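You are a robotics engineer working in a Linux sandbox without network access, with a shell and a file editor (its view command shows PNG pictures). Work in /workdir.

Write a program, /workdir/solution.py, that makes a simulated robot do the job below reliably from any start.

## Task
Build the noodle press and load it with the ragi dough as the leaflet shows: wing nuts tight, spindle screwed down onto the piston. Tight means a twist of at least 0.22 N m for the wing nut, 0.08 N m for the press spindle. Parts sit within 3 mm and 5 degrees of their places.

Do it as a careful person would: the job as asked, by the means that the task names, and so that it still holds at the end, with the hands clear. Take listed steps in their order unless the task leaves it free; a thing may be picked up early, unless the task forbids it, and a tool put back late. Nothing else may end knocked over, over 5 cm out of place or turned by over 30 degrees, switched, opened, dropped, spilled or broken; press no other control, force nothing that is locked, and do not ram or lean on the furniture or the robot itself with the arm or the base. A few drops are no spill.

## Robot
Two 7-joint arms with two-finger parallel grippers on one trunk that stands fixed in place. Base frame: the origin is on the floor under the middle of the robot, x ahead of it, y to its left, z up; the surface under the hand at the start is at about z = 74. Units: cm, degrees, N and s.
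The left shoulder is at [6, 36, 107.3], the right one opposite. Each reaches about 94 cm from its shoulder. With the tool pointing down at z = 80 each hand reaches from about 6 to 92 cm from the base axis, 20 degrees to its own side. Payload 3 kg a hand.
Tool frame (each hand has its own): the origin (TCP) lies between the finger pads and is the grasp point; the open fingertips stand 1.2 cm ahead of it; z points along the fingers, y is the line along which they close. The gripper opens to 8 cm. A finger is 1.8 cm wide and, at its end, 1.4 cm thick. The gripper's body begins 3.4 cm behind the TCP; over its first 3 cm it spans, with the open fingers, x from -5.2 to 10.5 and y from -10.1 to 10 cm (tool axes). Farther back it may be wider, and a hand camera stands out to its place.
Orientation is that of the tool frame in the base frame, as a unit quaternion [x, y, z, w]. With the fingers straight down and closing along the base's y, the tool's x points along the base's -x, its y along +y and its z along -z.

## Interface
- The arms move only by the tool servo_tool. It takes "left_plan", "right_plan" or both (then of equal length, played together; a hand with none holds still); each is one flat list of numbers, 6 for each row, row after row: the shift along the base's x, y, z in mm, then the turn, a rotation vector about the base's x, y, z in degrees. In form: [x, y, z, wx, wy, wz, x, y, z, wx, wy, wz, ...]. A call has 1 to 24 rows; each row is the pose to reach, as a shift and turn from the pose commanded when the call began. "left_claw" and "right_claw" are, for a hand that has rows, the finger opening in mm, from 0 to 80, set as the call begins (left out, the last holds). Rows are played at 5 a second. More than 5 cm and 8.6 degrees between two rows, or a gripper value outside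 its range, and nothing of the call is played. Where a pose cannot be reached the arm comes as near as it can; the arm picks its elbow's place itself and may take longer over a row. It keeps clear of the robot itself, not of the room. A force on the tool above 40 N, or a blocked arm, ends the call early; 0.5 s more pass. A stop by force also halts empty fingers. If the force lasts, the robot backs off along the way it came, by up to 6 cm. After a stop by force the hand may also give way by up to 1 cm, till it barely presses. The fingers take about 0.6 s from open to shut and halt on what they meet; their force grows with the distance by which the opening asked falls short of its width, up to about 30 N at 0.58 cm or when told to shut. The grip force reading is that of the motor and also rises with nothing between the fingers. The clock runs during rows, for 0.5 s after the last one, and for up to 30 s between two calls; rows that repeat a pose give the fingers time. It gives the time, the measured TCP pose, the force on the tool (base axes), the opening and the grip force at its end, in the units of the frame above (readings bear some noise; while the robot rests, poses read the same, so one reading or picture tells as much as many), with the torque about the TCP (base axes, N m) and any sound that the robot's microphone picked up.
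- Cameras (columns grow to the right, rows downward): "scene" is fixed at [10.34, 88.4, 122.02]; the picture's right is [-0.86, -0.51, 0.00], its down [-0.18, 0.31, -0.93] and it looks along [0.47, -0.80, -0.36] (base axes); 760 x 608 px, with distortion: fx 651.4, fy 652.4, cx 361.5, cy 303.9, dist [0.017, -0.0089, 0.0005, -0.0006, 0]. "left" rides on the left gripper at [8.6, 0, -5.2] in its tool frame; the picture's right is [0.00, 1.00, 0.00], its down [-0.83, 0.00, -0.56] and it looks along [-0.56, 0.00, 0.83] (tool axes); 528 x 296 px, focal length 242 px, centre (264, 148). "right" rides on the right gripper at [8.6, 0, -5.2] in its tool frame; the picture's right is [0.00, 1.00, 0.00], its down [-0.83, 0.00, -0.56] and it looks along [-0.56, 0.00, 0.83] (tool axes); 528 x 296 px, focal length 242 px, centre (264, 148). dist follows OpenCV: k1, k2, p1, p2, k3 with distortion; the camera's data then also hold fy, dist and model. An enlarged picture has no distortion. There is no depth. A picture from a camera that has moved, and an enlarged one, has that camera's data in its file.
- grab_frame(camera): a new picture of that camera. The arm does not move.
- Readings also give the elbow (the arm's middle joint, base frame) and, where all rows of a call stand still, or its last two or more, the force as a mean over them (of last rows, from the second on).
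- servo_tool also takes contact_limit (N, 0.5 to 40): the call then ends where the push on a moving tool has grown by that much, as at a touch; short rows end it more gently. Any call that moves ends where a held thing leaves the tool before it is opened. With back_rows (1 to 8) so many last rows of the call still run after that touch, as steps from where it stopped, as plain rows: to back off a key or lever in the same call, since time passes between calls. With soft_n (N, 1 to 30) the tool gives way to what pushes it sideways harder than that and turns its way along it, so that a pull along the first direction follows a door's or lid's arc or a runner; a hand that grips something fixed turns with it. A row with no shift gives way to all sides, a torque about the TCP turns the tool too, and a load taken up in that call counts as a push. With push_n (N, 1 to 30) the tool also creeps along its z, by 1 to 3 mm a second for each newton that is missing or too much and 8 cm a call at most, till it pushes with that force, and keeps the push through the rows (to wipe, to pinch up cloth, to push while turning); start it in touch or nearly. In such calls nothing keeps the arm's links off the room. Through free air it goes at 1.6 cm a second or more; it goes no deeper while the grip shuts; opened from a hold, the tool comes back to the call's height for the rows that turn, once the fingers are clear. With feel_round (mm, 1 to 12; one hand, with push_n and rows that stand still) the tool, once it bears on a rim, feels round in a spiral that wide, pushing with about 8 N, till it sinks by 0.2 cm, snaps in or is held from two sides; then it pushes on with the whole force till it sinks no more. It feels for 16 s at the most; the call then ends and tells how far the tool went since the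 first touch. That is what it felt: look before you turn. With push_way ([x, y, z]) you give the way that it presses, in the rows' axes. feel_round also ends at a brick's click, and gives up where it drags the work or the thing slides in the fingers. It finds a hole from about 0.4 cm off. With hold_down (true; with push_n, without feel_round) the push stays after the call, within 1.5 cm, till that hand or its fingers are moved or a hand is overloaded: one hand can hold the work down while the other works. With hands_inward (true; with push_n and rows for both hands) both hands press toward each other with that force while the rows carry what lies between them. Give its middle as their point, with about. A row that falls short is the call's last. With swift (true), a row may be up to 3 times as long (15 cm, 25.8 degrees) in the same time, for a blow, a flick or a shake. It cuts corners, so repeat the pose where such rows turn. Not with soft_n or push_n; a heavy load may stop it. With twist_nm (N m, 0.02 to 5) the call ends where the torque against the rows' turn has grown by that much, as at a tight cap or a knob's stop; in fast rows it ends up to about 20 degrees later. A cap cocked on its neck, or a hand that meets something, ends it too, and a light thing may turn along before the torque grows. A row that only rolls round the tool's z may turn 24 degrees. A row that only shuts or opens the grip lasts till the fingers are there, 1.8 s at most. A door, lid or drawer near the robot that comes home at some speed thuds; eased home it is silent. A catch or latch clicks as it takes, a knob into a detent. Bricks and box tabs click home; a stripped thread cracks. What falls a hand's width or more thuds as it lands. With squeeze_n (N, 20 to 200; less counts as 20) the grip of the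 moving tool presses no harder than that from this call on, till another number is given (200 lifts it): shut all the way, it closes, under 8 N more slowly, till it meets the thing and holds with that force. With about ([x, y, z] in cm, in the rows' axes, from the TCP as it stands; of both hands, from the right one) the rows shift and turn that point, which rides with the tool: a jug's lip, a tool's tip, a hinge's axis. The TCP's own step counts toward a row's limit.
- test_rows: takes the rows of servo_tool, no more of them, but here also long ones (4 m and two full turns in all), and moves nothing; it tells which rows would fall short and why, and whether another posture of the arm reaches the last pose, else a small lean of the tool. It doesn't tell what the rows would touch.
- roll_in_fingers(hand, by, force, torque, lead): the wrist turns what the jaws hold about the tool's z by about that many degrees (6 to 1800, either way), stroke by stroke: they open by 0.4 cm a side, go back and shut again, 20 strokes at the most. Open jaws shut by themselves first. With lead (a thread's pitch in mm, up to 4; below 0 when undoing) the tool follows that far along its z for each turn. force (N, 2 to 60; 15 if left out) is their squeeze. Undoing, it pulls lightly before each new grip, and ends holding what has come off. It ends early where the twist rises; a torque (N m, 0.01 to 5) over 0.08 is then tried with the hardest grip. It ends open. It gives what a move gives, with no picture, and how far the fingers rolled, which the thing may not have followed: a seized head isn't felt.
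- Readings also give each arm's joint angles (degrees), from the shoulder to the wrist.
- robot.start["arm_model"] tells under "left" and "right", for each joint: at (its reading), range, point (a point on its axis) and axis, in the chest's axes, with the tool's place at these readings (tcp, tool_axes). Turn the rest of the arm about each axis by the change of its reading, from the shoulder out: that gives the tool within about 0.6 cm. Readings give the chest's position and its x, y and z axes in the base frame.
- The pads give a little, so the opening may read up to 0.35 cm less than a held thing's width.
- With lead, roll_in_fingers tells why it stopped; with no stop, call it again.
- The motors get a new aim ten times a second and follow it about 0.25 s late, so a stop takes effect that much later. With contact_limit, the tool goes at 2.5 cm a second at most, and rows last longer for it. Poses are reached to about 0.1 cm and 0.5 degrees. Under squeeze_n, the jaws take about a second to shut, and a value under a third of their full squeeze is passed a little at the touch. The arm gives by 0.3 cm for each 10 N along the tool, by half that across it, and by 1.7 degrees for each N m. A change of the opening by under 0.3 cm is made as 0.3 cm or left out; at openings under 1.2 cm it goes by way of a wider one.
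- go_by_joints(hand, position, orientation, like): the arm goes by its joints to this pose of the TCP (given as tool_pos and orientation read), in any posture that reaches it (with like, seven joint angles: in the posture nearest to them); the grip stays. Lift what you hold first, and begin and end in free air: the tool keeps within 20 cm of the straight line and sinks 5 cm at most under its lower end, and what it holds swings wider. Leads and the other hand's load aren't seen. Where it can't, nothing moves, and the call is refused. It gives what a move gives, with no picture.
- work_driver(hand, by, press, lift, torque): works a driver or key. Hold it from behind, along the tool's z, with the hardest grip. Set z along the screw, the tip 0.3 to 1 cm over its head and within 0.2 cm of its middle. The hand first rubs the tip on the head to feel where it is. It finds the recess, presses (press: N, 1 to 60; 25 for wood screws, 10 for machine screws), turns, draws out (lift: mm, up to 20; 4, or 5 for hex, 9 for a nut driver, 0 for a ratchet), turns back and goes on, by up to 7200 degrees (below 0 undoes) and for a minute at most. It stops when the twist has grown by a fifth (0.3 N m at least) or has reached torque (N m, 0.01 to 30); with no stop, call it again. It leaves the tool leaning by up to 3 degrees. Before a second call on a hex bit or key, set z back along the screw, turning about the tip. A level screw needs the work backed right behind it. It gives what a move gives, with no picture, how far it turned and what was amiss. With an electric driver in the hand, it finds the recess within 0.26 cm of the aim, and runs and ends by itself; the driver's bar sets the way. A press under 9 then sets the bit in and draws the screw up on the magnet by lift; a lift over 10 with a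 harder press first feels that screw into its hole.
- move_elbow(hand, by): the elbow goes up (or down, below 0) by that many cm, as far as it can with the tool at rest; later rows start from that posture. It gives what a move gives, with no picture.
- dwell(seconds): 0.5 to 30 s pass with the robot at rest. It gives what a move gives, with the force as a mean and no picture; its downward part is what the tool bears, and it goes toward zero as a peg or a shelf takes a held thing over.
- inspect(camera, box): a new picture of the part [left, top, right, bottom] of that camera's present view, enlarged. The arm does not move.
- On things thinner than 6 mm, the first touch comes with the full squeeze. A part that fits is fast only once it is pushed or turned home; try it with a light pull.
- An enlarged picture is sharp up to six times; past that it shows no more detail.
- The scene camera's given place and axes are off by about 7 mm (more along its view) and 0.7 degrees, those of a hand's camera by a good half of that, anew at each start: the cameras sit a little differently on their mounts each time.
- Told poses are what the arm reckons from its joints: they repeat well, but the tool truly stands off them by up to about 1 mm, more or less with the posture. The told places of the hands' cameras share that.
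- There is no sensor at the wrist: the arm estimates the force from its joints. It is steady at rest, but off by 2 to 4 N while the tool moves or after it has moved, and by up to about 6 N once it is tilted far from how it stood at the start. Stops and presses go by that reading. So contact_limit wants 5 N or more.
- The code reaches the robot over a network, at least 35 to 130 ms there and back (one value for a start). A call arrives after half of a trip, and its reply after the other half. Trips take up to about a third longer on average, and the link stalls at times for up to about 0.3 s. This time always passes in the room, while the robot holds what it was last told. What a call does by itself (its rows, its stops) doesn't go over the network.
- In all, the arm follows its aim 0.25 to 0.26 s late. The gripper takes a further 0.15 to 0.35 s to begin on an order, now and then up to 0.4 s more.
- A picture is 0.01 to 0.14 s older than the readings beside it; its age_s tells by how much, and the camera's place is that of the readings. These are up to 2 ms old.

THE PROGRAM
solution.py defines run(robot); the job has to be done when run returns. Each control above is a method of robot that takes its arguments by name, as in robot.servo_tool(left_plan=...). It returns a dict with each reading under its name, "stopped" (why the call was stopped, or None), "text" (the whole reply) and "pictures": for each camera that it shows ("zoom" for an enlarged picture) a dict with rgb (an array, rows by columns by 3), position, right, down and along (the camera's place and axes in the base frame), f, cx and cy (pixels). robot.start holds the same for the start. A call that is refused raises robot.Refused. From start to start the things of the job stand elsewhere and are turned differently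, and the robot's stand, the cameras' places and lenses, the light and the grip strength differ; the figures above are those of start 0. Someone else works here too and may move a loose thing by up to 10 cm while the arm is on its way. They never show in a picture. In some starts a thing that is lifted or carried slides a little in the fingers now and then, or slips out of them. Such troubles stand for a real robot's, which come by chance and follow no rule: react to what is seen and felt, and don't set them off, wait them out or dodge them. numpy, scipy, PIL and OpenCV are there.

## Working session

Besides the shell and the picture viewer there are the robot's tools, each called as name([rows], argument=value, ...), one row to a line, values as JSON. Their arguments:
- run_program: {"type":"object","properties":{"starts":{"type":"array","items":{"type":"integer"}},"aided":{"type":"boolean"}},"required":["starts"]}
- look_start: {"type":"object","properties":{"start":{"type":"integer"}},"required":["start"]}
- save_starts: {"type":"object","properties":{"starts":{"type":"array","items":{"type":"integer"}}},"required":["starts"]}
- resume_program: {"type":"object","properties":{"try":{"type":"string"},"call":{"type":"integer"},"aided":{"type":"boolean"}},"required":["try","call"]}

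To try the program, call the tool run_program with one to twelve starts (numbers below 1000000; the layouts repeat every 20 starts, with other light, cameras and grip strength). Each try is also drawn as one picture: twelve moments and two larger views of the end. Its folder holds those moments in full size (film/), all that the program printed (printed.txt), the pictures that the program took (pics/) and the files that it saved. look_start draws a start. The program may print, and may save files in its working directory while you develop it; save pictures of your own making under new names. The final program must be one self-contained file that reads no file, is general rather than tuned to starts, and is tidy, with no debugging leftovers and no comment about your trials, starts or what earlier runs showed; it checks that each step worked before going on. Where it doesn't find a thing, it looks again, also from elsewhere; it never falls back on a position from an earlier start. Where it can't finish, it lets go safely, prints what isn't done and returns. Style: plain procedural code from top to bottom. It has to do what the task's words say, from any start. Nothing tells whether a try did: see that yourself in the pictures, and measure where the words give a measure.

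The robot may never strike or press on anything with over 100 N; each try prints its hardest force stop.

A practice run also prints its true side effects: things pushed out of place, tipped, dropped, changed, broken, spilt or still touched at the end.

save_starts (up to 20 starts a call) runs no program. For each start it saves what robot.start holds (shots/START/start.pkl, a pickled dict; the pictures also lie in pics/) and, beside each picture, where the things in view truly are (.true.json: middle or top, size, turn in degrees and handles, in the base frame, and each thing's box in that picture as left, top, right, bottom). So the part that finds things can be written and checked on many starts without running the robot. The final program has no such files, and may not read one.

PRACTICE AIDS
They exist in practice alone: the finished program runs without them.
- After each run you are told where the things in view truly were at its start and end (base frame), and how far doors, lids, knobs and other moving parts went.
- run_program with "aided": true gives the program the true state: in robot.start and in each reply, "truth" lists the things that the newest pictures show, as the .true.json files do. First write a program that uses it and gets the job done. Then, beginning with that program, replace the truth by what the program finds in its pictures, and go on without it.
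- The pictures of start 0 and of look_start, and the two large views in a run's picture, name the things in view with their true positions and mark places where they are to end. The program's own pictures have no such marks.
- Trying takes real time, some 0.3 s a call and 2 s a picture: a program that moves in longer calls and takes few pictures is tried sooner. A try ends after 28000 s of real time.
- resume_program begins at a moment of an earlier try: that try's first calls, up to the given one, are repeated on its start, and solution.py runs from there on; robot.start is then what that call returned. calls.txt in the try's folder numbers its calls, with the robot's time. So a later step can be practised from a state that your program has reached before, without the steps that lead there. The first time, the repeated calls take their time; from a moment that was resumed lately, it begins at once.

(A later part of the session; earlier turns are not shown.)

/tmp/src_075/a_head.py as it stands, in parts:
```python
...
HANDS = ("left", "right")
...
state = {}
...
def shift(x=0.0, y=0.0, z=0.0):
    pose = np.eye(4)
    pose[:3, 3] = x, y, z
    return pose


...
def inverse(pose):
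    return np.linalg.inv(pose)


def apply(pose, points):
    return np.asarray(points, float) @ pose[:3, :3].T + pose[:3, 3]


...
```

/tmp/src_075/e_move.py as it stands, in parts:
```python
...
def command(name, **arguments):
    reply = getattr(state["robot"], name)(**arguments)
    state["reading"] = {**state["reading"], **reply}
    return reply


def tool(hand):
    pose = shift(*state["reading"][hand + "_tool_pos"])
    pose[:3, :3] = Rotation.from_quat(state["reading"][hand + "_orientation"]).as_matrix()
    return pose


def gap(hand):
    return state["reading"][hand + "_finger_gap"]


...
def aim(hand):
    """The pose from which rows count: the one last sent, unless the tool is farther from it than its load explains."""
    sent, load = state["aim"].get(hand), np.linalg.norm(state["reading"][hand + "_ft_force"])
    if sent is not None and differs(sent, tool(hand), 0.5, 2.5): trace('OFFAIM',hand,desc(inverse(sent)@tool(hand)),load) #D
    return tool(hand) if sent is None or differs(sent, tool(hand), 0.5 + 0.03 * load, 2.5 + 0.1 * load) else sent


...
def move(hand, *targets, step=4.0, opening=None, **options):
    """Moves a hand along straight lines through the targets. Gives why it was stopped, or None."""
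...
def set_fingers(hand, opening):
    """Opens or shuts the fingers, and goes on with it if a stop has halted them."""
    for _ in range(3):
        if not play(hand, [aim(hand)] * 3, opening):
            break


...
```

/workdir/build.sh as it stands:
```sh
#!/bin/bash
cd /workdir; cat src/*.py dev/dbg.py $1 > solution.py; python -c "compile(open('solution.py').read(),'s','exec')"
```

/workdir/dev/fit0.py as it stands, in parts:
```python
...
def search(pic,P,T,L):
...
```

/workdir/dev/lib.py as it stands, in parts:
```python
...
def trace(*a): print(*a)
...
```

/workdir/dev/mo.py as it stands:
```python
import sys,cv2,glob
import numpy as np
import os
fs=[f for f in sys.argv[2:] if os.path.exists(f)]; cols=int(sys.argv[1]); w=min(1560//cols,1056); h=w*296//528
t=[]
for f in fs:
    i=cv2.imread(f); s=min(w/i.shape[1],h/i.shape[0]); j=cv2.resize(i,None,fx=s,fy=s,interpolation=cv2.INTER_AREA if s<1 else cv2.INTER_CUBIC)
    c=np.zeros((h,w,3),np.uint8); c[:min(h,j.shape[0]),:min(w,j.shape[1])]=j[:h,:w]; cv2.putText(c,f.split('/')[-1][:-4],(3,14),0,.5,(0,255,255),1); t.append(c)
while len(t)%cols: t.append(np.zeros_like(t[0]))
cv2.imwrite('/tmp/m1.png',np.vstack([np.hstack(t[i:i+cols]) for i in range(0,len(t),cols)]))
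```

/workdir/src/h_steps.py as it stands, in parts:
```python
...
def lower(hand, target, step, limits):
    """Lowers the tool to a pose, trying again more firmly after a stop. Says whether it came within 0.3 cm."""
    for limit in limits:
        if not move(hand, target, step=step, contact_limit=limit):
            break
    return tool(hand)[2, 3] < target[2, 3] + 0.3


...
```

```bash
cd /workdir; cat runs/076_start166/trace.txt | grep -v "   >" | cut -c1-200; python dev/mo.py 4 $(ls runs/076_start166/p0*.jpg | head -12)
```

```text
[4 448] above 3.60 0.00 3.55 F 0.10 [-0.9, -0.8, -2.3] dz -0.03 (array([-0.13, -0.07,  3.66]), [32.5, 3.0, 75.9], 0)
[10 455]   at 1.6 None 3.55 F 0.08 [-0.1, -1.1, -1.2] dz 0.05 (array([-0.11, -0.07,  2.84]), [32.5, 3.0, 75.9], 0)
[16 460]   at 1.4 None 3.55 F 0.08 [0.7, -0.3, -1.1] dz 0.02 (array([-0.11, -0.1 ,  2.61]), [32.5, 3.0, 75.9], 0)
[22 465]   at 1.2 None 3.55 F 0.05 [0.9, -1.6, -0.9] dz 0.00 (array([-0.11, -0.08,  2.39]), [32.5, 3.0, 75.9], 0)
[28 471]   at 1.0 None 3.55 F 0.05 [0.5, -1.4, -1.6] dz 0.01 (array([-0.06,  0.03,  2.2 ]), [32.4, 3.0, 75.9], 0)
[34 477]   at 0.6 None 3.59 F 0.88 [0.3, -1.8, -0.4] dz 0.07 (array([-0.05,  0.02,  1.86]), [32.4, 3.0, 75.9], 0)
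[40 482]   at 0.0 None 3.59 F 0.95 [1.8, 0.5, 0.3] dz 0.06 (array([-0.13, -0.07,  1.25]), [32.5, 3.0, 75.9], 0)
[41 483] MOVED ragi dough [32.4  3.  76.9] 0 was [array([32.5,  3. , 75.9])]
[46 488]   lifted 3.59 F 0.93 [0.0, -0.2, -2.7] dz 0.00 (array([-0.1 , -0.01,  1.19]), [32.4, 3.0, 76.9], 0)
[50 492]   put 5.4 F 0.00 [0.8, -1.8, -2.0] dz 0.03 (array([-0.13,  0.07,  1.25]), [32.4, 3.1, 75.9], 0)
[54 496] above 3.55 0.00 3.59 F 0.10 [-2.0, 0.6, -1.4] dz 0.02 (array([-0.17,  0.04,  3.71]), [32.4, 3.1, 75.9], 0)
[55 498] STOP stopped in row 12 (right hand): the force on the tool changed by as much as was asked; the commanded
[60 503]   at 0.0 stopped in row 12 (right hand): the force on the tool changed by as much as was asked; the commanded pose now lies on the row's line, as far along as the tool got 3.55 F 0.35 [0.2, 0
[63 505]   put 5.44 F 0.10 [0.5, 1.1, -1.4] dz 0.01 (array([-0.1 ,  0.01,  1.86]), [32.4, 3.1, 75.9], 0)
[67 509] above 3.55 0.12 3.55 F 0.10 [1.1, 0.0, -2.1] dz 0.03 (array([-0.16, -0.07,  3.72]), [32.4, 3.1, 75.9], 0)
[68 511] STOP stopped in row 8 (right hand): the force on the tool changed by as much as was asked; the commanded 
[73 516]   at 0.0 stopped in row 8 (right hand): the force on the tool changed by as much as was asked; the commanded pose now lies on the row's line, as far along as the tool got 3.55 F 0.03 [0.1, 1.
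[76 518]   put 5.44 F 0.00 [0.4, -0.7, -1.0] dz 0.01 (array([-0.08, -0.12,  2.65]), [32.4, 3.0, 75.9], 0)
[80 522] above 3.50 -0.12 3.55 F 0.20 [1.4, 0.6, -3.8] dz -0.02 (array([-0.08,  0.15,  3.67]), [32.4, 3.0, 75.9], 0)
[81 524] STOP stopped in row 7 (right hand): the force on the tool changed by as much as was asked; the commanded 
[86 528]   at 0.0 stopped in row 7 (right hand): the force on the tool changed by as much as was asked; the commanded pose now lies on the row's line, as far along as the tool got 3.55 F 0.17 [0.1, -0
[89 531]   put 5.44 F 0.00 [0.1, -1.0, -1.0] dz 0.01 (array([-0.06,  0.11,  2.72]), [32.4, 3.0, 75.9], 0)
```

View /tmp/m1.png

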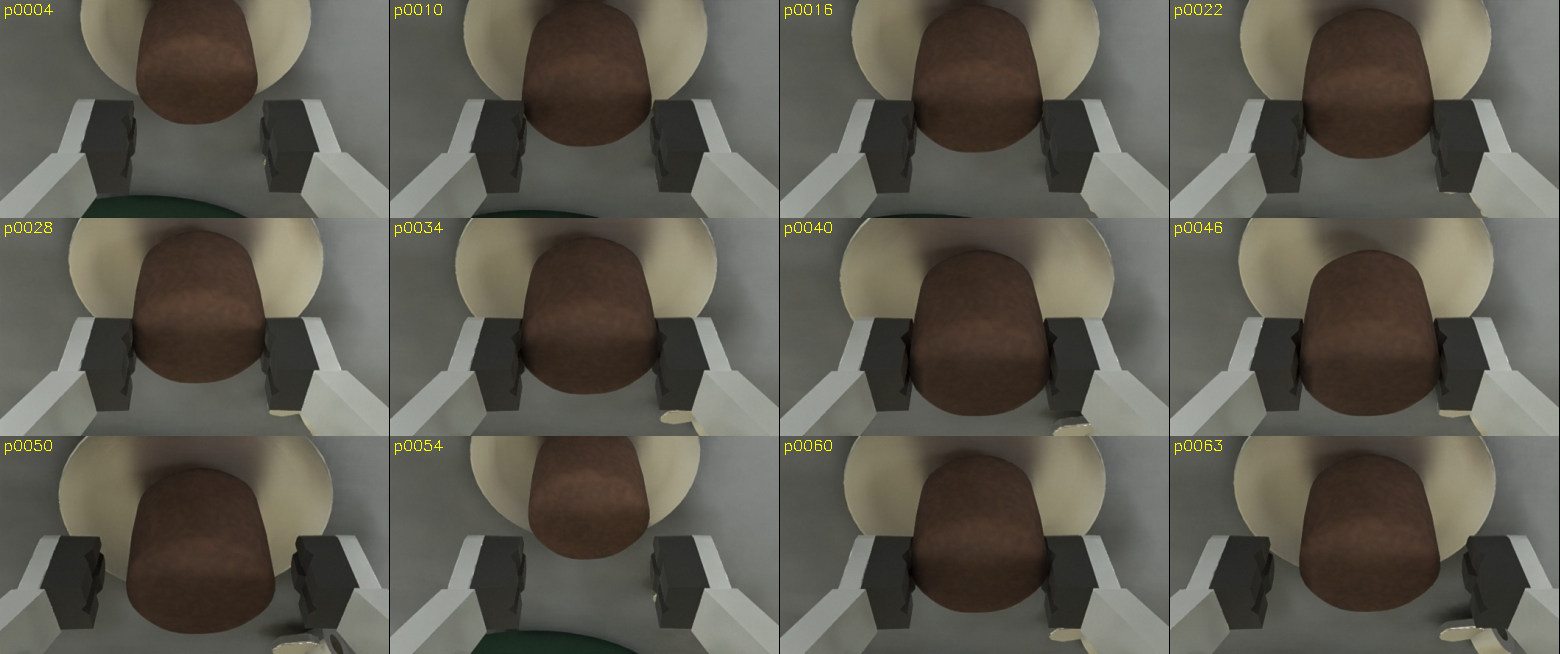

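```bash
cd /workdir && cat > dev/x34.py <<'EOF'
def run(robot):
    state.update(robot=robot, reading=robot.start, table=74.0, things=[], aim={}, beyond=[], working=None, held=None, mount={hand: np.eye(4) for hand in HANDS})
    hand=min(HANDS,key=lambda h: tool(h)[2,3])
    base=aim(hand)
    def where(tag,n=4):
        f=[command("dwell", seconds=0.5)[hand + "_finger_force"] for _ in range(n)]
        raw=command('inspect',camera=hand,box=[132,148,396,296])
        t=[t for t in raw.get('truth',[]) if t['name']=='ragi dough']
        state['dough']=np.array(t[0]['centre'])
        trace(tag,gap(hand),'F %.2f'%np.mean(f),state['reading'][hand+'_ft_force'],'dz %.2f'%(tool(hand)[2,3]-aim(hand)[2,3]),apply(inverse(tool(hand)),t[0]['centre']),t[0]['tilt'])
        return np.mean(f)
    where('start',1)
    for k,(opening,off) in enumerate(((3.55,0),(3.5,0.12),(3.5,-0.2),(3.45,0),(3.45,0.2),(3.4,-0.1),(3.5,0.3),(3.5,-0.4),(3.55,0))):
        home=shift(*(state['dough']-base[:3,3])[:2])@base@shift(y=off)
        move(hand,shift(z=3.5)@home); move(hand,shift(z=2.5)@home); set_fingers(hand,opening)
        ok=lower(hand,home,0.2,(8,12)); f=where('%.2f %.2f down %s'%(opening,off,ok))
        if f>0.6:
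            move(hand,shift(z=1.0)@home,step=1.5)
            for j in range(2): move(hand,shift(z=7)@home,shift(z=2.5)@home,step=3.0)
            where('    shaken',1)
            lower(hand,shift(z=0.03)@home,0.3,(6,8))
        set_fingers(hand,5.4); where('    put',1)
EOF
./build.sh dev/x34.py
```

```text
(no output)
```

resume_program(try="067_start166", call=317, aided=true)

```text
start 166: the program ran to its end; ended at 609 s after 139 calls; force stops 0; side effects: press dough broken; picture: runs/077_start166/film.png
truly, at the start (base frame, cm): press base middle [46.5, 19.6, 82.0], turned -90.0 degrees; steel noodle dish middle [35.2, 35.7, 75.2], turned -86.0 degrees; barrel cradle middle [52.3, 43.6, 75.8], turned -82.0 degrees; head plate middle [49.9, 64.7, 75.0], turned 69.0 degrees; press barrel middle [46.3, 1.1, 77.0], turned 98.0 degrees; noodle die middle [57.8, -2.9, 74.6], turned -134.0 degrees; ragi dough middle [32.5, 3.0, 75.9], turned -96.0 degrees; brass piston middle [73.7, -1.4, 75.6], turned 6.0 degrees; black press leg middle [47.5, -8.4, 76.7], turned 54.0 degrees; steel press sleeve middle [51.6, 32.9, 77.1], turned 8.0 degrees; black press leg middle [64.2, 9.2, 76.7], turned 175.0 degrees; steel press sleeve middle [30.9, -14.9, 77.1], turned 100.0 degrees; black press leg middle [29.4, -7.8, 76.7], turned -158.0 degrees; steel press sleeve middle [63.5, 4.3, 77.1], turned -37.0 degrees; wing nut middle [50.9, -21.8, 74.9], turned 174.0 degrees; wing nut middle [39.9, -9.3, 74.9], turned -133.0 degrees
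truly, at the end (base frame, cm): press base middle [46.5, 19.6, 82.0], turned -90.0 degrees; steel noodle dish middle [46.6, 19.6, 77.0], turned -133.0 degrees; barrel cradle middle [48.2, 19.6, 81.7], turned -90.0 degrees; head plate middle [49.9, 64.7, 75.0], turned 69.0 degrees; press barrel middle [46.5, 19.5, 83.9], turned 113.0 degrees; ragi dough middle [33.0, 3.0, 75.8], turned -95.0 degrees; brass piston middle [73.7, -1.4, 75.6], turned 6.0 degrees; black press leg middle [43.1, 25.5, 78.5], turned 86.0 degrees; steel press sleeve middle [51.6, 32.9, 77.1], turned 8.0 degrees; steel press sleeve middle [30.9, -14.9, 77.1], turned 100.0 degrees; black press leg middle [53.3, 19.6, 78.5], turned -105.0 degrees; steel press sleeve middle [63.5, 4.3, 77.1], turned -37.0 degrees; wing nut middle [50.9, -21.8, 74.9], turned 174.0 degrees; wing nut middle [39.9, -9.3, 74.9], turned -133.0 degrees; wing nut middle [32.5, 13.0, 74.9], turned 105.0 degrees; press spindle middle [32.7, 48.4, 79.0], turned -33.0 degrees
```

```bash
cd /workdir && cat runs/077_start166/trace.txt | grep -v "   >\|MOVED" | cut -c1-130
```

```text
[2 446] start 5.48 F 0.00 [0.5, -0.5, 1.3] dz 0.00 [-0.15 -0.14  1.19] 0
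[6 453] STOP stopped in row 14 (right hand): the force on the tool changed by as much as was asked; the commanded
[12 458] 3.55 0.00 down True 3.55 F 0.62 [-0.2, 0.9, -1.2] dz 0.05 [-0.02 -0.01  1.24] 0
[17 464]     shaken 3.55 F 0.80 [-0.8, 0.0, -1.5] dz 0.01 [0.07 0.02 1.2 ] 0
[21 469]     put 5.44 F 0.10 [-1.4, -1.9, 0.0] dz 0.07 [ 0.07 -0.05  1.29] 0
[30 481] 3.50 0.12 down True 3.48 F 0.75 [1.8, 0.2, -0.8] dz 0.03 [ 0.04 -0.04  1.12] 0
[35 486]     shaken 3.51 F 0.60 [-0.4, -0.6, -2.6] dz 0.08 [-0.03 -0.01  1.17] 0
[39 491]     put 5.4 F 0.00 [0.4, -0.4, -3.8] dz 0.03 [0.03 0.04 1.25] 0
[43 497] STOP stopped in row 10 (right hand): the force on the tool changed by as much as was asked; the commanded
[44 499] STOP stopped in row 7 (right hand): the force on the tool changed by as much as was asked; the commanded 
[49 503] 3.50 -0.20 down False 3.48 F 0.10 [-0.4, -0.8, -0.9] dz 0.02 [0.03 0.02 2.09] 0
[52 506]     put 5.4 F 0.00 [-0.4, 1.8, -1.8] dz 0.02 [0.04 0.03 2.09] 0
[61 518] 3.45 0.00 down True 3.4 F 0.80 [0.3, 0.4, -1.3] dz 0.00 [0.09 0.04 1.29] 1
[66 523]     shaken 3.4 F 0.30 [-0.4, 0.6, -2.4] dz 0.01 [ 0.13 -0.01  1.3 ] 0
[70 528]     put 5.4 F 0.10 [0.1, -0.5, -1.5] dz -0.01 [ 0.11 -0.08  1.31] 0
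[79 539] 3.45 0.20 down True 3.44 F 0.68 [0.6, -1.4, 0.3] dz 0.03 [ 0.02 -0.01  1.32] 1
[84 545]     shaken 3.4 F 0.00 [0.5, -1.9, -2.4] dz 0.01 [ 0.04 -0.38  3.8 ] 0
[85 547] STOP stopped in row 6 (right hand): the force on the tool changed by as much as was asked; the commanded 
[86 548] STOP stopped in row 3 (right hand): the force on the tool changed by as much as was asked; the commanded 
[89 550]     put 5.4 F 0.00 [1.4, -0.3, -1.7] dz -0.02 [-0.04 -0.3   2.43] 0
[98 562] 3.40 -0.10 down True 3.37 F 0.45 [1.1, -0.6, -1.3] dz -0.02 [ 0.07 -0.04  1.27] 1
[101 565]     put 5.37 F 0.10 [0.9, -0.6, -1.3] dz -0.02 [ 0.07 -0.04  1.27] 1
[105 572] STOP stopped in row 11 (right hand): the force on the tool changed by as much as was asked; the commanded
[111 578] 3.50 0.30 down True 3.48 F 0.08 [0.1, -1.0, -2.4] dz 0.05 [ 0.1  -0.02  1.34] 1
[114 580]     put 5.37 F 0.00 [-0.1, -0.8, -0.3] dz 0.05 [ 0.09 -0.04  1.34] 1
[118 586] STOP stopped in row 9 (right hand): the force on the tool changed by as much as was asked; the commanded 
[119 588] STOP stopped in row 7 (right hand): the force on the tool changed by as much as was asked; the commanded 
[124 592] 3.50 -0.40 down False 3.48 F 0.08 [0.6, 1.6, 2.7] dz 0.02 [0.09 0.4  2.48] 0
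[127 595]     put 5.37 F 0.20 [-0.2, 0.6, -1.0] dz -0.07 [0.06 0.55 2.09] 1
[136 606] 3.55 0.00 down True 3.55 F 0.10 [0.4, 0.8, -1.7] dz -0.07 [0.03 0.02 1.22] 1
[139 609]     put 5.37 F 0.00 [0.3, 1.0, -1.8] dz -0.07 [0.03 0.02 1.22] 1
```

```bash
cd /workdir && python - <<'EOF'
import glob,re,numpy as np
rows=[]
for d in sorted(glob.glob('runs/0[567]*_start*/trace.txt')):
    t=open(d).read()
    g=[float(x) for x in re.findall(r'gripped .* gap [\d.]+ ([\d.]+)',t)]
    if len(g)<5: continue
    m=re.search(r'pinch 3.55\d* ([\d.]+) \[(.*)\]',t)
    if m: rows.append((np.median(g),float(m[1]),np.mean(eval(m[2])),d[5:17]))
    elif 'squeeze' in t: print(d[5:17],np.median(g))
rows.sort()
print(' | '.join('%.0f %.2f z%.2f'%(a,b,b+c/3.8) for a,b,c,_ in rows))
EOF
```

```text
075_start180 33.0
075_start181 31.1
075_start182 32.9
075_start183 35.0
075_start184 35.0
075_start185 29.0
075_start186 25.0
075_start187 43.9
075_start188 21.95
075_start189 27.4
075_start190 27.85
075_start191 27.95
20 3.58 z3.94 | 20 3.59 z3.81 | 20 3.57 z3.83 | 21 3.59 z3.84 | 22 3.55 z3.92 | 22 3.54 z3.87 | 22 3.57 z3.87 | 23 3.55 z3.87 | 24 3.52 z3.92 | 24 3.54 z3.67 | 24 3.56 z3.80 | 25 3.58 z3.82 | 26 3.56 z3.84 | 26 3.58 z3.94 | 26 3.50 z3.82 | 26 3.55 z3.87 | 28 3.56 z3.92 | 29 3.55 z3.83 | 29 3.59 z3.83 | 29 3.58 z3.70 | 29 3.59 z3.83 | 30 3.47 z3.88 | 30 3.52 z3.86 | 30 3.52 z3.96 | 30 3.52 z3.91 | 31 3.59 z3.70 | 31 3.45 z3.92 | 32 3.59 z3.73 | 33 3.58 z3.91 | 34 3.55 z3.73 | 34 3.49 z3.87 | 35 3.56 z3.88 | 35 3.56 z3.80 | 36 3.56 z3.90 | 36 3.58 z3.91 | 38 3.57 z3.90 | 38 3.56 z3.82 | 38 3.43 z4.05 | 38 3.59 z3.93 | 39 3.60 z3.73 | 40 3.54 z3.71 | 40 3.57 z3.81 | 40 3.60 z3.80 | 40 3.46 z3.89 | 40 3.53 z3.97 | 41 3.57 z3.89 | 41 3.56 z3.90 | 41 3.42 z4.03 | 42 3.53 z3.87 | 42 3.49 z3.91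 | 42 3.53 z3.94 | 43 3.50 z3.92 | 44 3.49 z3.98 | 44 3.55 z3.60 | 44 3.50 z3.95 | 44 3.53 z3.92
```

```bash
cd /workdir && awk '/===== 15/{f=1} f' runs/075_start184/trace.txt | grep -v "   left\|   >\| way \|stroke\|tighten" | cut -c1-150 | head -90
```

```text
[1043 1563] ===== 15 wing nut
[1043 1563] DRAG left  37.45  51.01  76.94 rv [173.87  46.59   0.  ] lean 0 [-0. -7.  0.]
[1050 1575] sight wing nut   0.00   0.00   0.00 rv [-0.  0.  0.] 0.00
[1063 1596] spot find wing nut [36.92 50.89 74.87] lean 90 0.71
[1063 1596] spot find wing nut [35.55 53.35 74.86] lean 90 0.24
[1063 1596] spot find wing nut [45.57 54.76 74.89] lean 90 0.24
[1063 1596] LOOKED wing nut True near [37.95 51.27 74.9 ] est [36.92 50.89 74.87] 90 []
[1063 1596] DRAG left  37.45  51.00  76.92 rv [173.87  46.59   0.  ] lean 0 [-0. -7.  0.]
[1070 1610] sight wing nut   0.00  -0.00   0.00 rv [ 0. -0. -0.] 0.00
[1083 1630] spot find wing nut [36.9  50.87 74.89] lean 90 0.61
[1083 1630] spot find wing nut [35.7  52.15 75.03] lean 0 0.29
[1083 1630] spot find wing nut [43.41 49.94 74.96] lean 0 0.25
[1083 1630] spot find_leaning wing nut [36.94 50.89 74.92] lean 84 0.64
[1083 1630] spot find_leaning wing nut [42.57 52.57 79.23] lean 74 0.16
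[1083 1630] LOOKED wing nut True near [37.94 51.27 74.88] est [36.94 50.89 74.92] 84 []
[1083 1630] DRAG left  37.41  51.08  77.03 rv [173.87  46.59   0.  ] lean 0 [-0. -7.  0.]
[1090 1651] sight wing nut   0.00   0.00   0.00 rv [ 0. -0.  0.] 0.00
[1103 1671] spot find wing nut [36.93 50.86 74.88] lean 90 0.47
[1103 1671] spot find wing nut [35.64 53.3  74.89] lean 90 0.32
[1103 1671] spot find wing nut [35.73 52.04 75.1 ] lean 0 0.31
[1103 1671] spot find_leaning wing nut [36.94 50.87 74.9 ] lean 88 0.50
[1163 1746] spot find wing nut [36.92 50.87 74.85] lean 90 0.42
[1163 1746] spot find wing nut [61.6  24.14 75.1 ] lean 0 0.10
[1163 1746] spot find wing nut [63.1  23.78 75.09] lean 0 0.06
[1176 1778] spot find wing nut [36.92 50.88 74.91] lean 90 0.52
[1176 1778] spot find wing nut [35.52 53.28 74.87] lean 90 0.27
[1176 1778] spot find wing nut [43.39 50.   75.07] lean 0 0.26
[1176 1778] spot find_leaning wing nut [36.94 50.88 74.94] lean 85 0.55
[1190 1807] spot find wing nut [56.68 21.5  75.09] lean 0 0.03
[1190 1807] spot find wing nut [57.64 18.68 75.09] lean 0 0.03
[1190 1807] spot find_leaning wing nut [44.2  30.65 88.46] lean 70 0.27
[1190 1807] spot find_leaning wing nut [43.47 30.19 90.03] lean 82 0.27
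[1190 1807] spot find_leaning wing nut [48.87 28.85 88.65] lean 87 0.24
[1250 1893] spot find wing nut [36.85 50.87 74.87] lean 90 0.42
[1250 1893] spot find wing nut [19.54 15.23 74.84] lean 90 0.21
[1250 1893] spot find wing nut [21.82 16.61 75.09] lean 0 0.19
[1259 1922] spot find wing nut [36.94 50.89 74.87] lean 90 0.48
[1259 1922] spot find wing nut [35.75 52.07 75.1 ] lean 0 0.30
[1259 1922] spot find wing nut [45.62 54.8  74.85] lean 90 0.25
[1259 1922] spot find_leaning wing nut [37.01 50.91 75.  ] lean 76 0.53
[1319 1997] spot find wing nut [36.97 50.9  74.85] lean 90 0.53
[1319 1997] spot find wing nut [33.98  8.56 74.86] lean 90 0.36
[1319 1997] spot find wing nut [49.74 40.11 74.91] lean 90 0.27
[1332 2029] spot find wing nut [36.94 50.87 74.88] lean 90 0.49
[1332 2029] spot find wing nut [35.75 52.11 74.96] lean 0 0.30
[1332 2029] spot find wing nut [35.63 53.32 74.88] lean 90 0.28
[1332 2029] spot find_leaning wing nut [37.02 50.9  74.92] lean 78 0.51
[1332 2029] LOOKED wing nut True near [37.96 51.27 75.03] est [36.94 50.88 74.94] 85 []
[1332 2029] DRAG left  37.44  51.05  77.04 rv [173.87  46.59   0.  ] lean 0 [-0. -7.  0.]
[1339 2049] sight wing nut   0.00   0.00   0.00 rv [ 0.  0. -0.] 0.00
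[1352 2070] spot find wing nut [36.91 50.88 74.9 ] lean 90 0.39
[1352 2070] spot find wing nut [35.72 52.11 75.1 ] lean 0 0.31
[1352 2070] spot find wing nut [35.63 53.31 74.89] lean 90 0.30
[1352 2070] spot find_leaning wing nut [36.99 50.9  75.01] lean 77 0.43
[1412 2142] spot find wing nut [36.9  50.86 74.85] lean 90 0.31
[1412 2142] spot find wing nut [21.93 -7.07 75.09] lean 0 0.19
[1412 2142] spot find wing nut [61.56 24.23 75.1 ] lean 0 0.08
[1425 2171] spot find wing nut [36.91 50.89 74.9 ] lean 90 0.38
[1425 2171] spot find wing nut [35.67 52.12 75.06] lean 0 0.31
[1425 2171] spot find wing nut [35.57 53.33 74.88] lean 90 0.27
[1425 2171] spot find_leaning wing nut [36.99 50.91 74.99] lean 76 0.42
[1439 2198] spot find wing nut [45.73 34.34 75.  ] lean 0 0.30
[1439 2198] spot find wing nut [47.29 34.55 74.79] lean 90 0.23
[1439 2198] spot find wing nut [52.33 38.62 74.82] lean 90 0.09
[1439 2198] spot find_leaning wing nut [48.39 30.72 83.43] lean 79 0.28
[1439 2198] spot find_leaning wing nut [44.72 32.71 92.1 ] lean 81 0.26
[1439 2198] spot find_leaning wing nut [49.03 28.79 88.59] lean 89 0.25
[1499 2283] spot find wing nut [36.83 50.85 74.91] lean 90 0.28
[1499 2283] spot find wing nut [19.45 15.23 74.84] lean 90 0.25
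[1499 2283] spot find wing nut [18.85 -1.89 74.84] lean 90 0.16
[1559 2359] spot find wing nut [36.96 50.9  74.86] lean 90 0.41
[1559 2359] spot find wing nut [68.43  0.32 74.83] lean 90 0.30
[1559 2359] spot find wing nut [33.47  8.59 74.87] lean 90 0.23
[1572 2390] spot find wing nut [36.93 50.9  74.89] lean 90 0.41
[1572 2390] spot find wing nut [35.78 52.07 75.09] lean 0 0.33
[1572 2390] spot find wing nut [35.66 53.37 74.89] lean 90 0.28
[1572 2390] spot find_leaning wing nut [37.01 50.92 74.99] lean 77 0.44
[1572 2390] LOOKED wing nut False near [37.96 51.27 75.03] est [36.94 50.88 74.94] 85 []
[1585 2413] spot find wing nut [36.91 50.88 74.92] lean 90 0.30
[1585 2413] spot find wing nut [35.55 53.28 74.9 ] lean 90 0.28
[1585 2413] spot find wing nut [35.26 51.   74.9 ] lean 90 0.24
[1585 2413] spot find_leaning wing nut [36.99 50.91 75.01] lean 77 0.34
[1645 2485] spot find wing nut [36.93 50.86 74.85] lean 90 0.22
[1645 2485] spot find wing nut [62.91 23.6  75.1 ] lean 0 0.06
[1645 2485] spot find wing nut [60.72 23.88 75.09] lean 0 0.04
[1657 2513] spot find wing nut [45.78 34.3  75.13] lean 0 0.24
[1657 2513] spot find wing nut [50.38 34.34 74.94] lean 0 0.22
[1657 2513] spot find_leaning wing nut [48.93 28.81 88.61] lean 89 0.21
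[1657 2513] spot find_leaning wing nut [45.9  29.75 83.63] lean 10 0.20
[1657 2513] spot find_leaning wing nut [47.39 34.37 75.28] lean 73 0.19
```

```bash
cd /workdir && grep -n "wing nut\|=====\|STOP" runs/075_start184/trace.txt | awk -F'[][ ]' '$2>=480 && $2<1050' | grep -v "spot\|held wing\|sight wing" | cut -c1-170 | head -40; ls runs/075_start184/o10[4-9]* ; python dev/mo.py 3 runs/075_start184/o1050* runs/075_start184/o1070* $(ls runs/075_start184/pics/*.png | awk -F/ '{n=substr($NF,1,index($NF,"_")-1)+0; if(n>=1050 && n<=1063) print}' | head -4)
```

```text
233:[497 688] STOP stopped in row 10 (left hand): the force on the tool changed by as much as was asked; the commanded 
234:[498 689] STOP stopped in row 4 (left hand): the force on the tool changed by as much as was asked; the commanded p
241:[505 704] ===== 11 sleeve
255:[532 740] ===== 12 head plate
265:[554 770] STOP stopped in row 11 (left hand): the force on the tool changed by as much as was asked; the commanded 
273:[562 778] ===== 13 wing nut
274:[562 778] relay wing nut left cost -0.43 lean 10 tool 23>57 width 4.1 [37.07 -3.75 75.63] [38.2  -7.13 75.94]
282:[582 810] STOP stopped in row 6 (left hand): the force on the tool changed by as much as was asked; the commanded p
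294:[606 843] STOP stopped in row 7 (left hand): the force on the tool changed by as much as was asked; the commanded p
295:[607 844] STOP stopped in row 4 (left hand): the force on the tool changed by as much as was asked; the commanded p
304:[619 868] STOP stopped in row 7 (left hand): the force on the tool changed by as much as was asked; the commanded p
305:[620 870] STOP stopped in row 5 (left hand): the force on the tool changed by as much as was asked; the commanded p
314:[632 894] STOP stopped in row 8 (left hand): the force on the tool changed by as much as was asked; the commanded p
315:[633 895] STOP stopped in row 5 (left hand): the force on the tool changed by as much as was asked; the commanded p
324:[645 919] STOP stopped in row 6 (left hand): the force on the tool changed by as much as was asked; the commanded p
325:[646 921] STOP stopped in row 6 (left hand): the force on the tool changed by as much as was asked; the commanded p
330:[651 932] STOP stopped in row 2 (left hand): the force on the tool changed by as much as was asked; the commanded p
344:[750 1095] LOOKED wing nut True near [54.61 25.53 90.19] est [36.92 50.88 74.9 ] 90 []
345:[750 1095] relay wing nut left cost -0.37 lean 18 tool 23>50 width 4.1 [48.61 -4.78 75.63] [49.25 -4.54 76.1 ]
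353:[770 1128] STOP stopped in row 9 (left hand): the force on the tool changed by as much as was asked; the commanded p
364:[791 1154] STOP stopped in row 7 (left hand): the force on the tool changed by as much as was asked; the commanded p
380:[869 1294] STOP stopped in row 5 (left hand): the torque grew by the amount asked; the commanded pose is now the mea
388:[887 1314] ===== 14 wing nut
389:[887 1314] relay wing nut right cost -0.36 lean 18 tool 23>49 width 4.1 [51.79 10.46 75.63] [55.81  6.14 76.07]
397:[909 1349] STOP stopped in row 7 (right hand): the force on the tool changed by as much as was asked; the commanded 
408:[935 1388] STOP stopped in row 8 (left hand): the force on the tool changed by as much as was asked; the commanded p
424:[1013 1530] STOP stopped in row 7 (left hand): the torque grew by the amount asked; the commanded pose is now the mea
435:[1043 1563] ===== 15 wing nut
runs/075_start184/o1050_sight_wing_nut.jpg
runs/075_start184/o1070_sight_wing_nut.jpg
runs/075_start184/o1090_sight_wing_nut.jpg
```

View /tmp/m1.png

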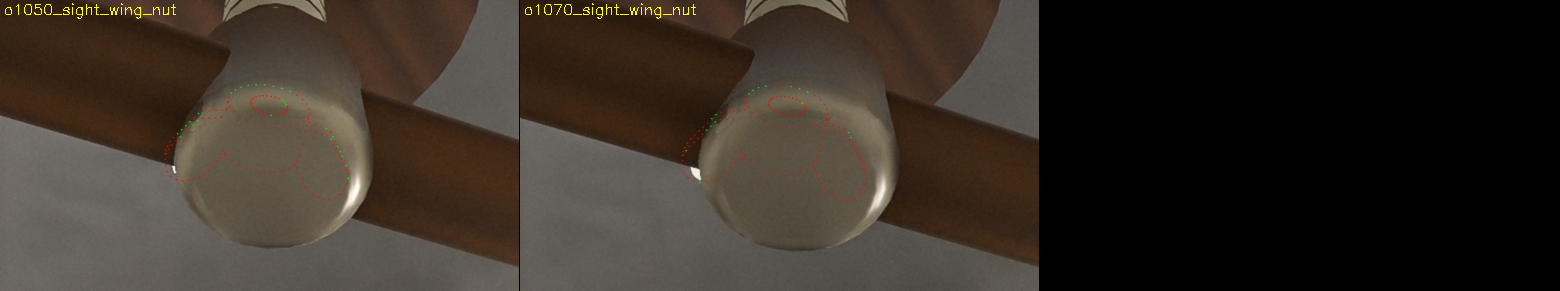

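```bash
cd /workdir && cat src/g_grip.py
```

```text
# ---------------------------------------------------------------- choosing grips

# For parts gripped from above across their axis: the height of the grip and their width there.
ACROSS = {"leg": (5.0, 2.3), "sleeve": (5.5, 1.8), "barrel": (5.6, 5.46), "die": (1.6, 4.72), "dough": (2.7, 3.84),
          "piston": (3.0, 1.56), "head plate": (2.15, 3.4)}
# For parts that lie on their side: the same, and how far from upright they may be let go.
SIDEWAYS = {"leg": (4.5, 2.3, 0), "sleeve": (5.2, 1.8, 0), "barrel": (4.6, 5.46, 0), "dough": (2.0, 3.84, 10),
            "piston": (2.3, 1.56, 26), "wing nut": (1.55, 4.14, 26), "spindle": (5.3, 1.4, 0)}
REVERSIBLE = ("leg", "sleeve", "dough")
SYMMETRY = {"cradle": 120, "head plate": 120, "wing nut": 180, "spindle": 180}
PLAY = 1.6


def grips(kind):
    """The tool poses, in a part's own frame, in which it goes into the press, each with the width between the pads."""
    if kind in ACROSS:
        height, width = ACROSS[kind]
        return [(pointing_down((0, 0, height), yaw), width) for yaw in range(0, SYMMETRY.get(kind, 15), 15)]
    if kind == "dish":
        return [(shift(4.78, 0, 2.25) @ turn(y=24) @ pointing_down((0, 0, 0), side), 0.3) for side in (90, -90)]
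    if kind == "cradle":
        return [(turn(z=a) @ pointing_down((3.4, 0, 1.38), side), 1.2) for a in (45, 60, 75) for side in (90, -90)]
    if kind == "wing nut":
        return [(pointing_down((0, 0, 1.55), 0), 1.76)]
    return [(pointing_down((0, 0, SPINDLE_BAR + 0.3), 0), 1.96)]


def alike(kind, pose):
    """All the poses in which a part looks as it does in this one."""
    return [pose @ turn(z=a) for a in range(0, 360, SYMMETRY.get(kind, 15))]


def reversed_pose(kind, pose):
    return pose @ shift(z=2 * SHAPES[kind]["middle"][2]) @ turn(x=180)


def stood(pose, short=0.0):
    """The pose, turned the shortest way until its z axis is this far from pointing up."""
    angle = np.degrees(np.arccos(np.clip(pose[2, 2], -1, 1))) - short
    return shift(*pose[:3, 3]) @ turn(*unit(np.cross(pose[:3, 2], UP)) * angle) @ shift(*-pose[:3, 3]) @ pose


def rested(kind, pose, spot):
    """The pose, shifted to rest on the table with its middle over a spot. An upright spindle rests in its block."""
    corners = apply(pose, np.vstack([solid["corners"] for solid in SHAPES[kind]["solids"]]))
    floor = state["table"] + (SOCKET if kind == "spindle" and lean(pose) < 45 else 0)
    return shift(*(spot - middle_of(kind, pose)[:2]), floor - corners[:, 2].min()) @ pose


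def merit(hand, pose, opening, cloud):
    """How good a tool pose is: its clearance, less for a stretched arm or a wrist turned far. Below zero it won't do."""
    if not reachable(hand, pose) or not reachable(hand, raised(pose, TRAVEL), 1):
        return -1.0
    room = clearance(hand, pose, HAND_BODY + fingers(opening), cloud) - 0.15
    ahead = wrap(heading(pose[:3, 1]) - 90 - heading(pose[:3, 3] - SHOULDERS[hand]))
    ease = (1 - abs(ahead) / 720) * np.clip((spare_reach(hand, pose) - 1.5) / 7, 0.05, 1)
    return room if room < 0 else min(room, 1.5) * ease


def best_pose(hand, poses, opening, cloud):
    return max(((merit(hand, pose, opening, cloud), pose) for pose in poses), key=first, default=(-1.0, None))


def route(kind, place, seat, cloud):
    """The best way to take an upright part straight to its seat: hand, tool poses at both ends and width. Or None."""
    options = []
    for hand in HANDS:
        for grip, width in grips(kind):
            near, start = best_pose(hand, [pose @ grip for pose in alike(kind, place)], width + PLAY, cloud)
            ends = [shift(z=0.6) @ raised(pose @ grip, LOWEST.get(kind, 0)) for pose in alike(kind, seat)]
            far, end = best_pose(hand, ends, width + 1, cloud) if near > 0 else (-1, None)
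            options.append((min(near, far) * (near + far + 4), hand, start, end, width))
    best = max(options, key=first)
    return best[1:] if best[0] > 0 else None


def finger_height(pose, opening):
    return min(apply(pose, solid["corners"])[:, 2].min() for solid in fingers(opening)) - state["table"]


def side_grips(kind, pose):
    """Grips on a part that lies or leans: a cost, the tool pose, the width, and the part with its upper end named."""
    height, width, _ = SIDEWAYS[kind]
    length = 1.45 if kind == "wing nut" else 2 * SHAPES[kind]["middle"][2]
    ends = [pose, reversed_pose(kind, pose)] if kind in REVERSIBLE else [pose]
    pinches = [(abs(roll) / 30, end, height, yaw, roll, width)
               for end in ends for yaw in (0, 180) for roll in ((0,) if kind == "wing nut" else (0, 18, -18))]
    if length < 8 - PLAY and kind != "dough":
        pinches += [(0.5 + abs(skew) / 50, pose, length / 2, yaw + skew, 0, length + abs(skew) / 40)
                    for yaw in (90, -90) for skew in (0, 14, -14, 28, -28) if abs(skew) * length < 100]
    for cost, end, level, yaw, roll, span in pinches:
        over = pointing_down(apply(end, [0, 0, level]), heading(end[:3, 2]) + yaw) @ turn(x=roll)
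        for tilt, back in product((0, -13, 13, -23, 23, -37, 37, -46, 46), (0.3, 0.7)):
            start = over @ turn(y=tilt) @ shift(z=-back)
            lift = max(0.0, 0.15 - finger_height(start, span + PLAY))
            if lift + back < 0.95:
                yield cost + abs(tilt) / 500 + (back - 0.3) / 2, shift(z=lift) @ start, span, end


def holds(kind, pose):
    """Ways to take a part and set it down again: a cost, the tool pose, the width, and how the part is let go."""
    if pose[2, 2] > 0.8:
        return [(abs(tilt) / 40, shift(z=abs(tilt) / 90) @ same @ grip @ turn(y=tilt), width, 0, pose)
                for grip, width in grips(kind) for same in alike(kind, pose) for tilt in (0, -14, 14, -26, 26, 40)]
    if kind not in SIDEWAYS:
        return []
    return [(cost + (2 if short == 90 else short / 100), start, width, short, end)
            for cost, start, width, end in side_grips(kind, pose)
            for short in (0, 10, 18, 26, 90) if short == 90 or short <= SIDEWAYS[kind][2] and width == SIDEWAYS[kind][1]]


def free_spots(thing, cloud):
    """Places on the table, the best first: roomy, far from its edge, near the thing and in easy reach."""
    spots = np.array(list(product(np.arange(*WORK_AREA[:2], 1.5), np.arange(*WORK_AREA[2:], 1.5))))
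    spots = spots[outside(spots) < 0]
    room = cKDTree(cloud[:, :2]).query(spots)[0] - SHAPES[thing["kind"]]["radius"]
    reach = np.linalg.norm(spots - SHOULDERS[HANDS[int(the("base")["pose"][1, 3] < 0)]][:2], axis=1)
    cost = (0.3 * np.maximum(np.abs(reach - 56), 14) + 0.15 * np.linalg.norm(spots - thing["pose"][:2, 3], axis=1)
            - np.minimum(np.minimum(room, 9), 4 - outside(spots)))
    chosen = []
    for i in np.argsort(cost):
        if room[i] > 1.5 and all(np.linalg.norm(spots[i] - spot) > 5 for spot in chosen):
            chosen.append(spots[i])
    return chosen[:30]


def resting_place(hand, thing, grip, lie, width, seat=None):
    """The tool pose that sets a part down, tilted as it is in lie, where it can be taken on to its seat. Or None."""
    kind, around = thing["kind"], cloud_of(others_than(thing))
    upright = lean(lie) < 45
    for spot in [the("block")["pose"][:2, 3]] if kind == "spindle" and upright else free_spots(thing, around):
        parts = [rested(kind, turn(z=yaw) @ lie, spot) for yaw in range(0, 360, 20)]
        parts = [part for part in parts if upright or abs(wrap(heading(part[:3, 2]) - 180)) < 30]
        good, end = best_pose(hand, [part @ inverse(grip) for part in parts], width + PLAY, around)
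        if good > 0.05 and (seat is None or (route(kind, stood(end @ grip), seat, around) if upright
                                             else any(takes(kind, end @ grip, around, 45, 0.4)))):
            return end
    return None


def fits_table(kind, grip, lie, width):
    """Whether a hand stays off the table, and off the part itself, when it sets down a part that is tilted so."""
    end = rested(kind, lie, np.zeros(2)) @ inverse(grip)
    return (apply(end, HAND_CORNERS)[:, 2].min() > state["table"] and finger_height(end, width) > 0.02
            and apply(end, [0, 0, -20.7])[2] > state["table"] + 8
            and gap_to(HAND_BODY[0], apply(grip, CLOUDS[kind])).min() > 0.2)


def takes(kind, pose, cloud, flattest=90, least=0.0):
    """The holds on a part that a hand has room for: a cost, hand, tool pose, width, grip and how the part is let go."""
    for cost, start, width, short, part in sorted(holds(kind, pose), key=first):
        grip, lie = inverse(start) @ part, stood(part, short)
        cost += max(0.0, lean(lie @ inverse(grip)) - 55) / 100
        for hand in HANDS if short <= flattest and fits_table(kind, grip, lie, width) else ():
            good = merit(hand, start, width + PLAY, cloud)
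            if good > least:
                yield cost - min(good, 0.6) + (hand != state["working"]) / 100, hand, start, width, grip, lie


def relay(thing, seat):
    """A way to set a part down, upright if it can be, where it is easier to take: hand, tool poses and width. Or None."""
    options = islice(takes(thing["kind"], thing["pose"], cloud_of(apart_from(thing))), 40)
    for cost, hand, start, width, grip, lie in sorted(options, key=first):
        end = resting_place(hand, thing, grip, lie, width, seat)
        if end is not None:
            trace('relay',thing["kind"],hand,'cost %.2f lean %.0f tool %.0f>%.0f width %.1f'%(cost,lean(lie),lean(start),lean(end),width),start[:3,3],end[:3,3]) #D
            thing["pose"] = start @ grip
            return hand, start, end, width
    return None


def way_out(thing):
    """A way to draw a part, under the shut fingertips, to where it can be taken: hand, tool pose and shift. Or None."""
    kind, around = thing["kind"], cloud_of(others_than(thing))
    points, nearest = apply(thing["pose"], CLOUDS[kind]), cKDTree(around).query
    top = points[points[:, 2] > points[:, 2].max() - 0.15].mean(0)
    pressed = rested(kind, stood(thing["pose"], 90), top[:2]) if thing["pose"][2, 2] < 0 else thing["pose"]
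    poses = [pointing_down(top, yaw, tilt) @ shift(0.8 * np.sign(tilt), 0, -1.2)
             for yaw, tilt in product(range(0, 360, 15), (0, 12, -12, 24, -24, 36, 48))]
    starts = [(merit(hand, pose, 0, around) * (1 - lean(pose) / 70), hand, pose) for hand in HANDS for pose in poses]
    starts = [start[1:] for start in sorted(starts, key=first, reverse=True)[:30] if start[0] > 0]
    offsets = [turn(z=way)[:3, 0] * length for way in range(0, 360, 15) for length in (4, 7, 10, 14, 19)]
    offsets = [offset for offset in offsets if outside((top + offset)[:2]) < max(2, outside(top[:2]) - 3)]
    for offset in sorted(offsets, key=lambda offset: 0.3 * np.linalg.norm(offset) - nearest(top + offset)[0]):
        steps = [offset * t for t in np.linspace(0, 1, 2 + int(np.linalg.norm(offset) / 2))]
        gaps = [nearest(points + step)[0].min() for step in steps]
        for hand, pose in starts if min(gaps[1:]) > min(gaps[0], 0.8) else ():
            if all(merit(hand, shift(*step) @ pose, 0, around) > 0 for step in steps[::-1]):
                if any(takes(kind, shift(*offset) @ pressed, around, 90, 0.4)):
                    return hand, pose, offset
                break
    return None
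```

```bash
cd /workdir && sed -n 274,343p runs/075_start184/trace.txt | grep -v "   >\| way \|spot" | sed 's/stopped in row \([0-9]*\) ([a-z]* hand): the/r\1/' | cut -c1-135
```

```text
[562 778] relay wing nut left cost -0.43 lean 10 tool 23>57 width 4.1 [37.07 -3.75 75.63] [38.2  -7.13 75.94]
[569 789] sight wing nut  -0.13   0.07   0.16 rv [ 0.12 -0.06  0.38] 0.91
[571 792] sight wing nut   0.01   0.12   0.11 rv [ 0.49 -0.13  0.54] 0.89
[573 796] gripped p [36.92 -3.84 75.59] rv [ 30.6   -9.32 146.65] F [1.4, 0.3, -0.2] Tz 0.02 gap 4.06 35.2
[574 796] held wing nut   0.00   0.08  -0.08 rv [-0.25 -1.12  0.32] 0.87 gap 4.06 
[576 798] held wing nut   0.00  -0.02  -0.05 rv [0.45 0.05 0.67] 0.83 gap 4.06 
[580 806] held wing nut   0.00   0.08   0.03 rv [-0.94  0.39 -0.27] 0.86 gap 4.06 
[582 810] STOP r6 force on the tool changed by as much as was asked; the commanded p
[582 810] put -0.06 p [38.21 -7.22 75.89] rv [ 4.54 56.42 -9.56] F [0.1, 0.8, -1.4] Tz 0.14 gap 4.06 34.5
[591 822] sight wing nut   0.13   0.03   0.07 rv [ 0.01 -0.02 -1.69] 0.87
[593 825] sight wing nut  -0.06   0.02   0.11 rv [ 0.03 -0.02  0.01] 0.80
[595 829] gripped p [37.94 -7.32 75.48] rv [  -0.13    0.13 -103.65] F [-0.1, -0.4, 0.3] Tz 0.04 gap 1.64 34.7
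[596 829] held wing nut  -0.00  -0.08   0.02 rv [ 0.32  1.31 -0.22] 0.46 gap 1.64 
[598 830] held wing nut  -0.00  -0.03  -0.05 rv [-0.09 -0.31 -0.57] 0.38 gap 1.64 
[600 838] elbow [68.3, 5.5, -55.1, 137.4, 5.9, 39.2, 70.3] [15.1, 31.3, 138.3] [ 15.65  33.76 138.46]
[602 839] held wing nut  -0.00  -0.03   0.01 rv [0.71 1.44 0.32] 0.44 gap 1.64 
[604 839] press  -0.10   0.08   0.01 rv [ 0.    0.01 -0.1 ] 0.83
[605 841] err [0.04 0.03 0.31] [-0.24  0.09 -0.07]
[606 843] STOP r7 force on the tool changed by as much as was asked; the commanded p
[607 844] STOP r4 force on the tool changed by as much as was asked; the commanded p
[607 844] touch -0.00 p [54.6  25.22 91.44] rv [ 1.8  -1.44 61.84] F [-0.2, -0.3, -0.4] Tz 0.14 gap 1.64 35.3
[609 849] turned -0.00 p [54.62 25.24 91.44] rv [  2.39   0.96 -58.3 ] F [1.3, 0.1, 2.8] Tz -0.03 gap 1.64 35.1
[610 853] turned -0.01 p [54.64 25.24 91.43] rv [   1.07    3.21 -178.25] F [-0.5, 1.3, 3.9] Tz -0.03 gap 1.64 35.0
[611 855] pull 0.38 p [54.53 25.23 91.81] rv [   0.89    3.38 -177.9 ] F [2.2, 0.5, -1.3] Tz -0.05 gap 1.64 34.8
[615 864] held wing nut  -0.00   0.02  -0.04 rv [-0.67  0.08  0.1 ] 0.43 gap 1.64 
[617 864] press  -0.03  -0.01  -0.00 rv [ 0.    0.   -0.05] 0.75
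[618 866] err [0.02 0.05 0.4 ] [ 0.06 -0.04 -0.01]
[619 868] STOP r7 force on the tool changed by as much as was asked; the commanded p
[620 870] STOP r5 force on the tool changed by as much as was asked; the commanded p
[620 870] touch 0.06 p [54.63 25.19 91.45] rv [ 1.44 -2.17 61.84] F [-0.1, -0.9, -0.6] Tz 0.0 gap 1.64 34.5
[622 874] turned 0.06 p [54.6  25.25 91.45] rv [  2.51   0.24 -58.04] F [0.3, -1.1, 2.3] Tz -0.14 gap 1.64 35.6
[623 878] turned 0.05 p [54.58 25.17 91.44] rv [   2.5     3.39 -178.35] F [-0.6, 0.8, 5.2] Tz 0.05 gap 1.64 34.9
[624 880] pull 0.36 p [54.61 25.21 91.8 ] rv [   2.49    3.38 -178.12] F [-0.3, 1.0, -0.6] Tz -0.02 gap 1.64 34.9
[628 890] held wing nut  -0.00  -0.04  -0.02 rv [ 0.7  -0.07 -0.17] 0.38 gap 1.64 
[630 890] press   0.03  -0.01   0.00 rv [ 0.    0.01 -0.01] 0.82
[631 892] err [-0.04  0.06  0.35] [-0.21 -0.03  0.06]
[632 894] STOP r8 force on the tool changed by as much as was asked; the commanded p
[633 895] STOP r5 force on the tool changed by as much as was asked; the commanded p
[633 895] touch 0.07 p [54.53 25.22 91.45] rv [ 1.81 -1.68 61.74] F [-1.4, 0.7, 0.7] Tz -0.03 gap 1.64 34.9
[635 900] turned 0.07 p [54.63 25.24 91.45] rv [  2.63   1.08 -58.2 ] F [-0.2, -1.1, 3.2] Tz -0.06 gap 1.64 34.9
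[636 904] turned 0.07 p [54.6  25.17 91.45] rv [   1.43    3.75 -178.47] F [1.6, -0.7, 4.0] Tz -0.05 gap 1.64 35.0
[637 906] pull 0.34 p [54.54 25.18 91.79] rv [   1.25    3.92 -178.12] F [-0.1, 0.6, -0.4] Tz 0.07 gap 1.64 35.7
[641 915] held wing nut  -0.00   0.01  -0.15 rv [ 0.31 -0.25 -0.07] 0.44 gap 1.64 
[643 915] press  -0.01   0.01  -0.00 rv [0.   0.   0.04] 0.76
[644 917] err [ 0.1  -0.    0.34] [-0.08  0.15  0.33]
[645 919] STOP r6 force on the tool changed by as much as was asked; the commanded p
[646 921] STOP r6 force on the tool changed by as much as was asked; the commanded p
[646 921] touch 0.23 p [54.62 25.23 91.45] rv [ 2.29 -1.2  62.  ] F [-0.1, 1.8, 0.4] Tz -0.05 gap 1.64 35.2
[648 925] turned 0.23 p [54.61 25.2  91.45] rv [  2.27   1.08 -58.4 ] F [-0.8, 1.9, 3.4] Tz 0.0 gap 1.64 35.3
[649 929] turned 0.23 p [54.6  25.17 91.45] rv [   0.53    3.39 -178.25] F [1.3, -0.6, 3.4] Tz 0.06 gap 1.64 34.9
[650 931] pull 0.39 p [54.53 25.18 91.84] rv [   0.53    3.56 -178.02] F [0.1, -1.3, -0.3] Tz -0.01 gap 1.64 35.1
[651 932] STOP r2 force on the tool changed by as much as was asked; the commanded p
[665 952] look_for_press   0.06  -0.14   0.01 rv [-0.   -0.    0.32] 0.77
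```

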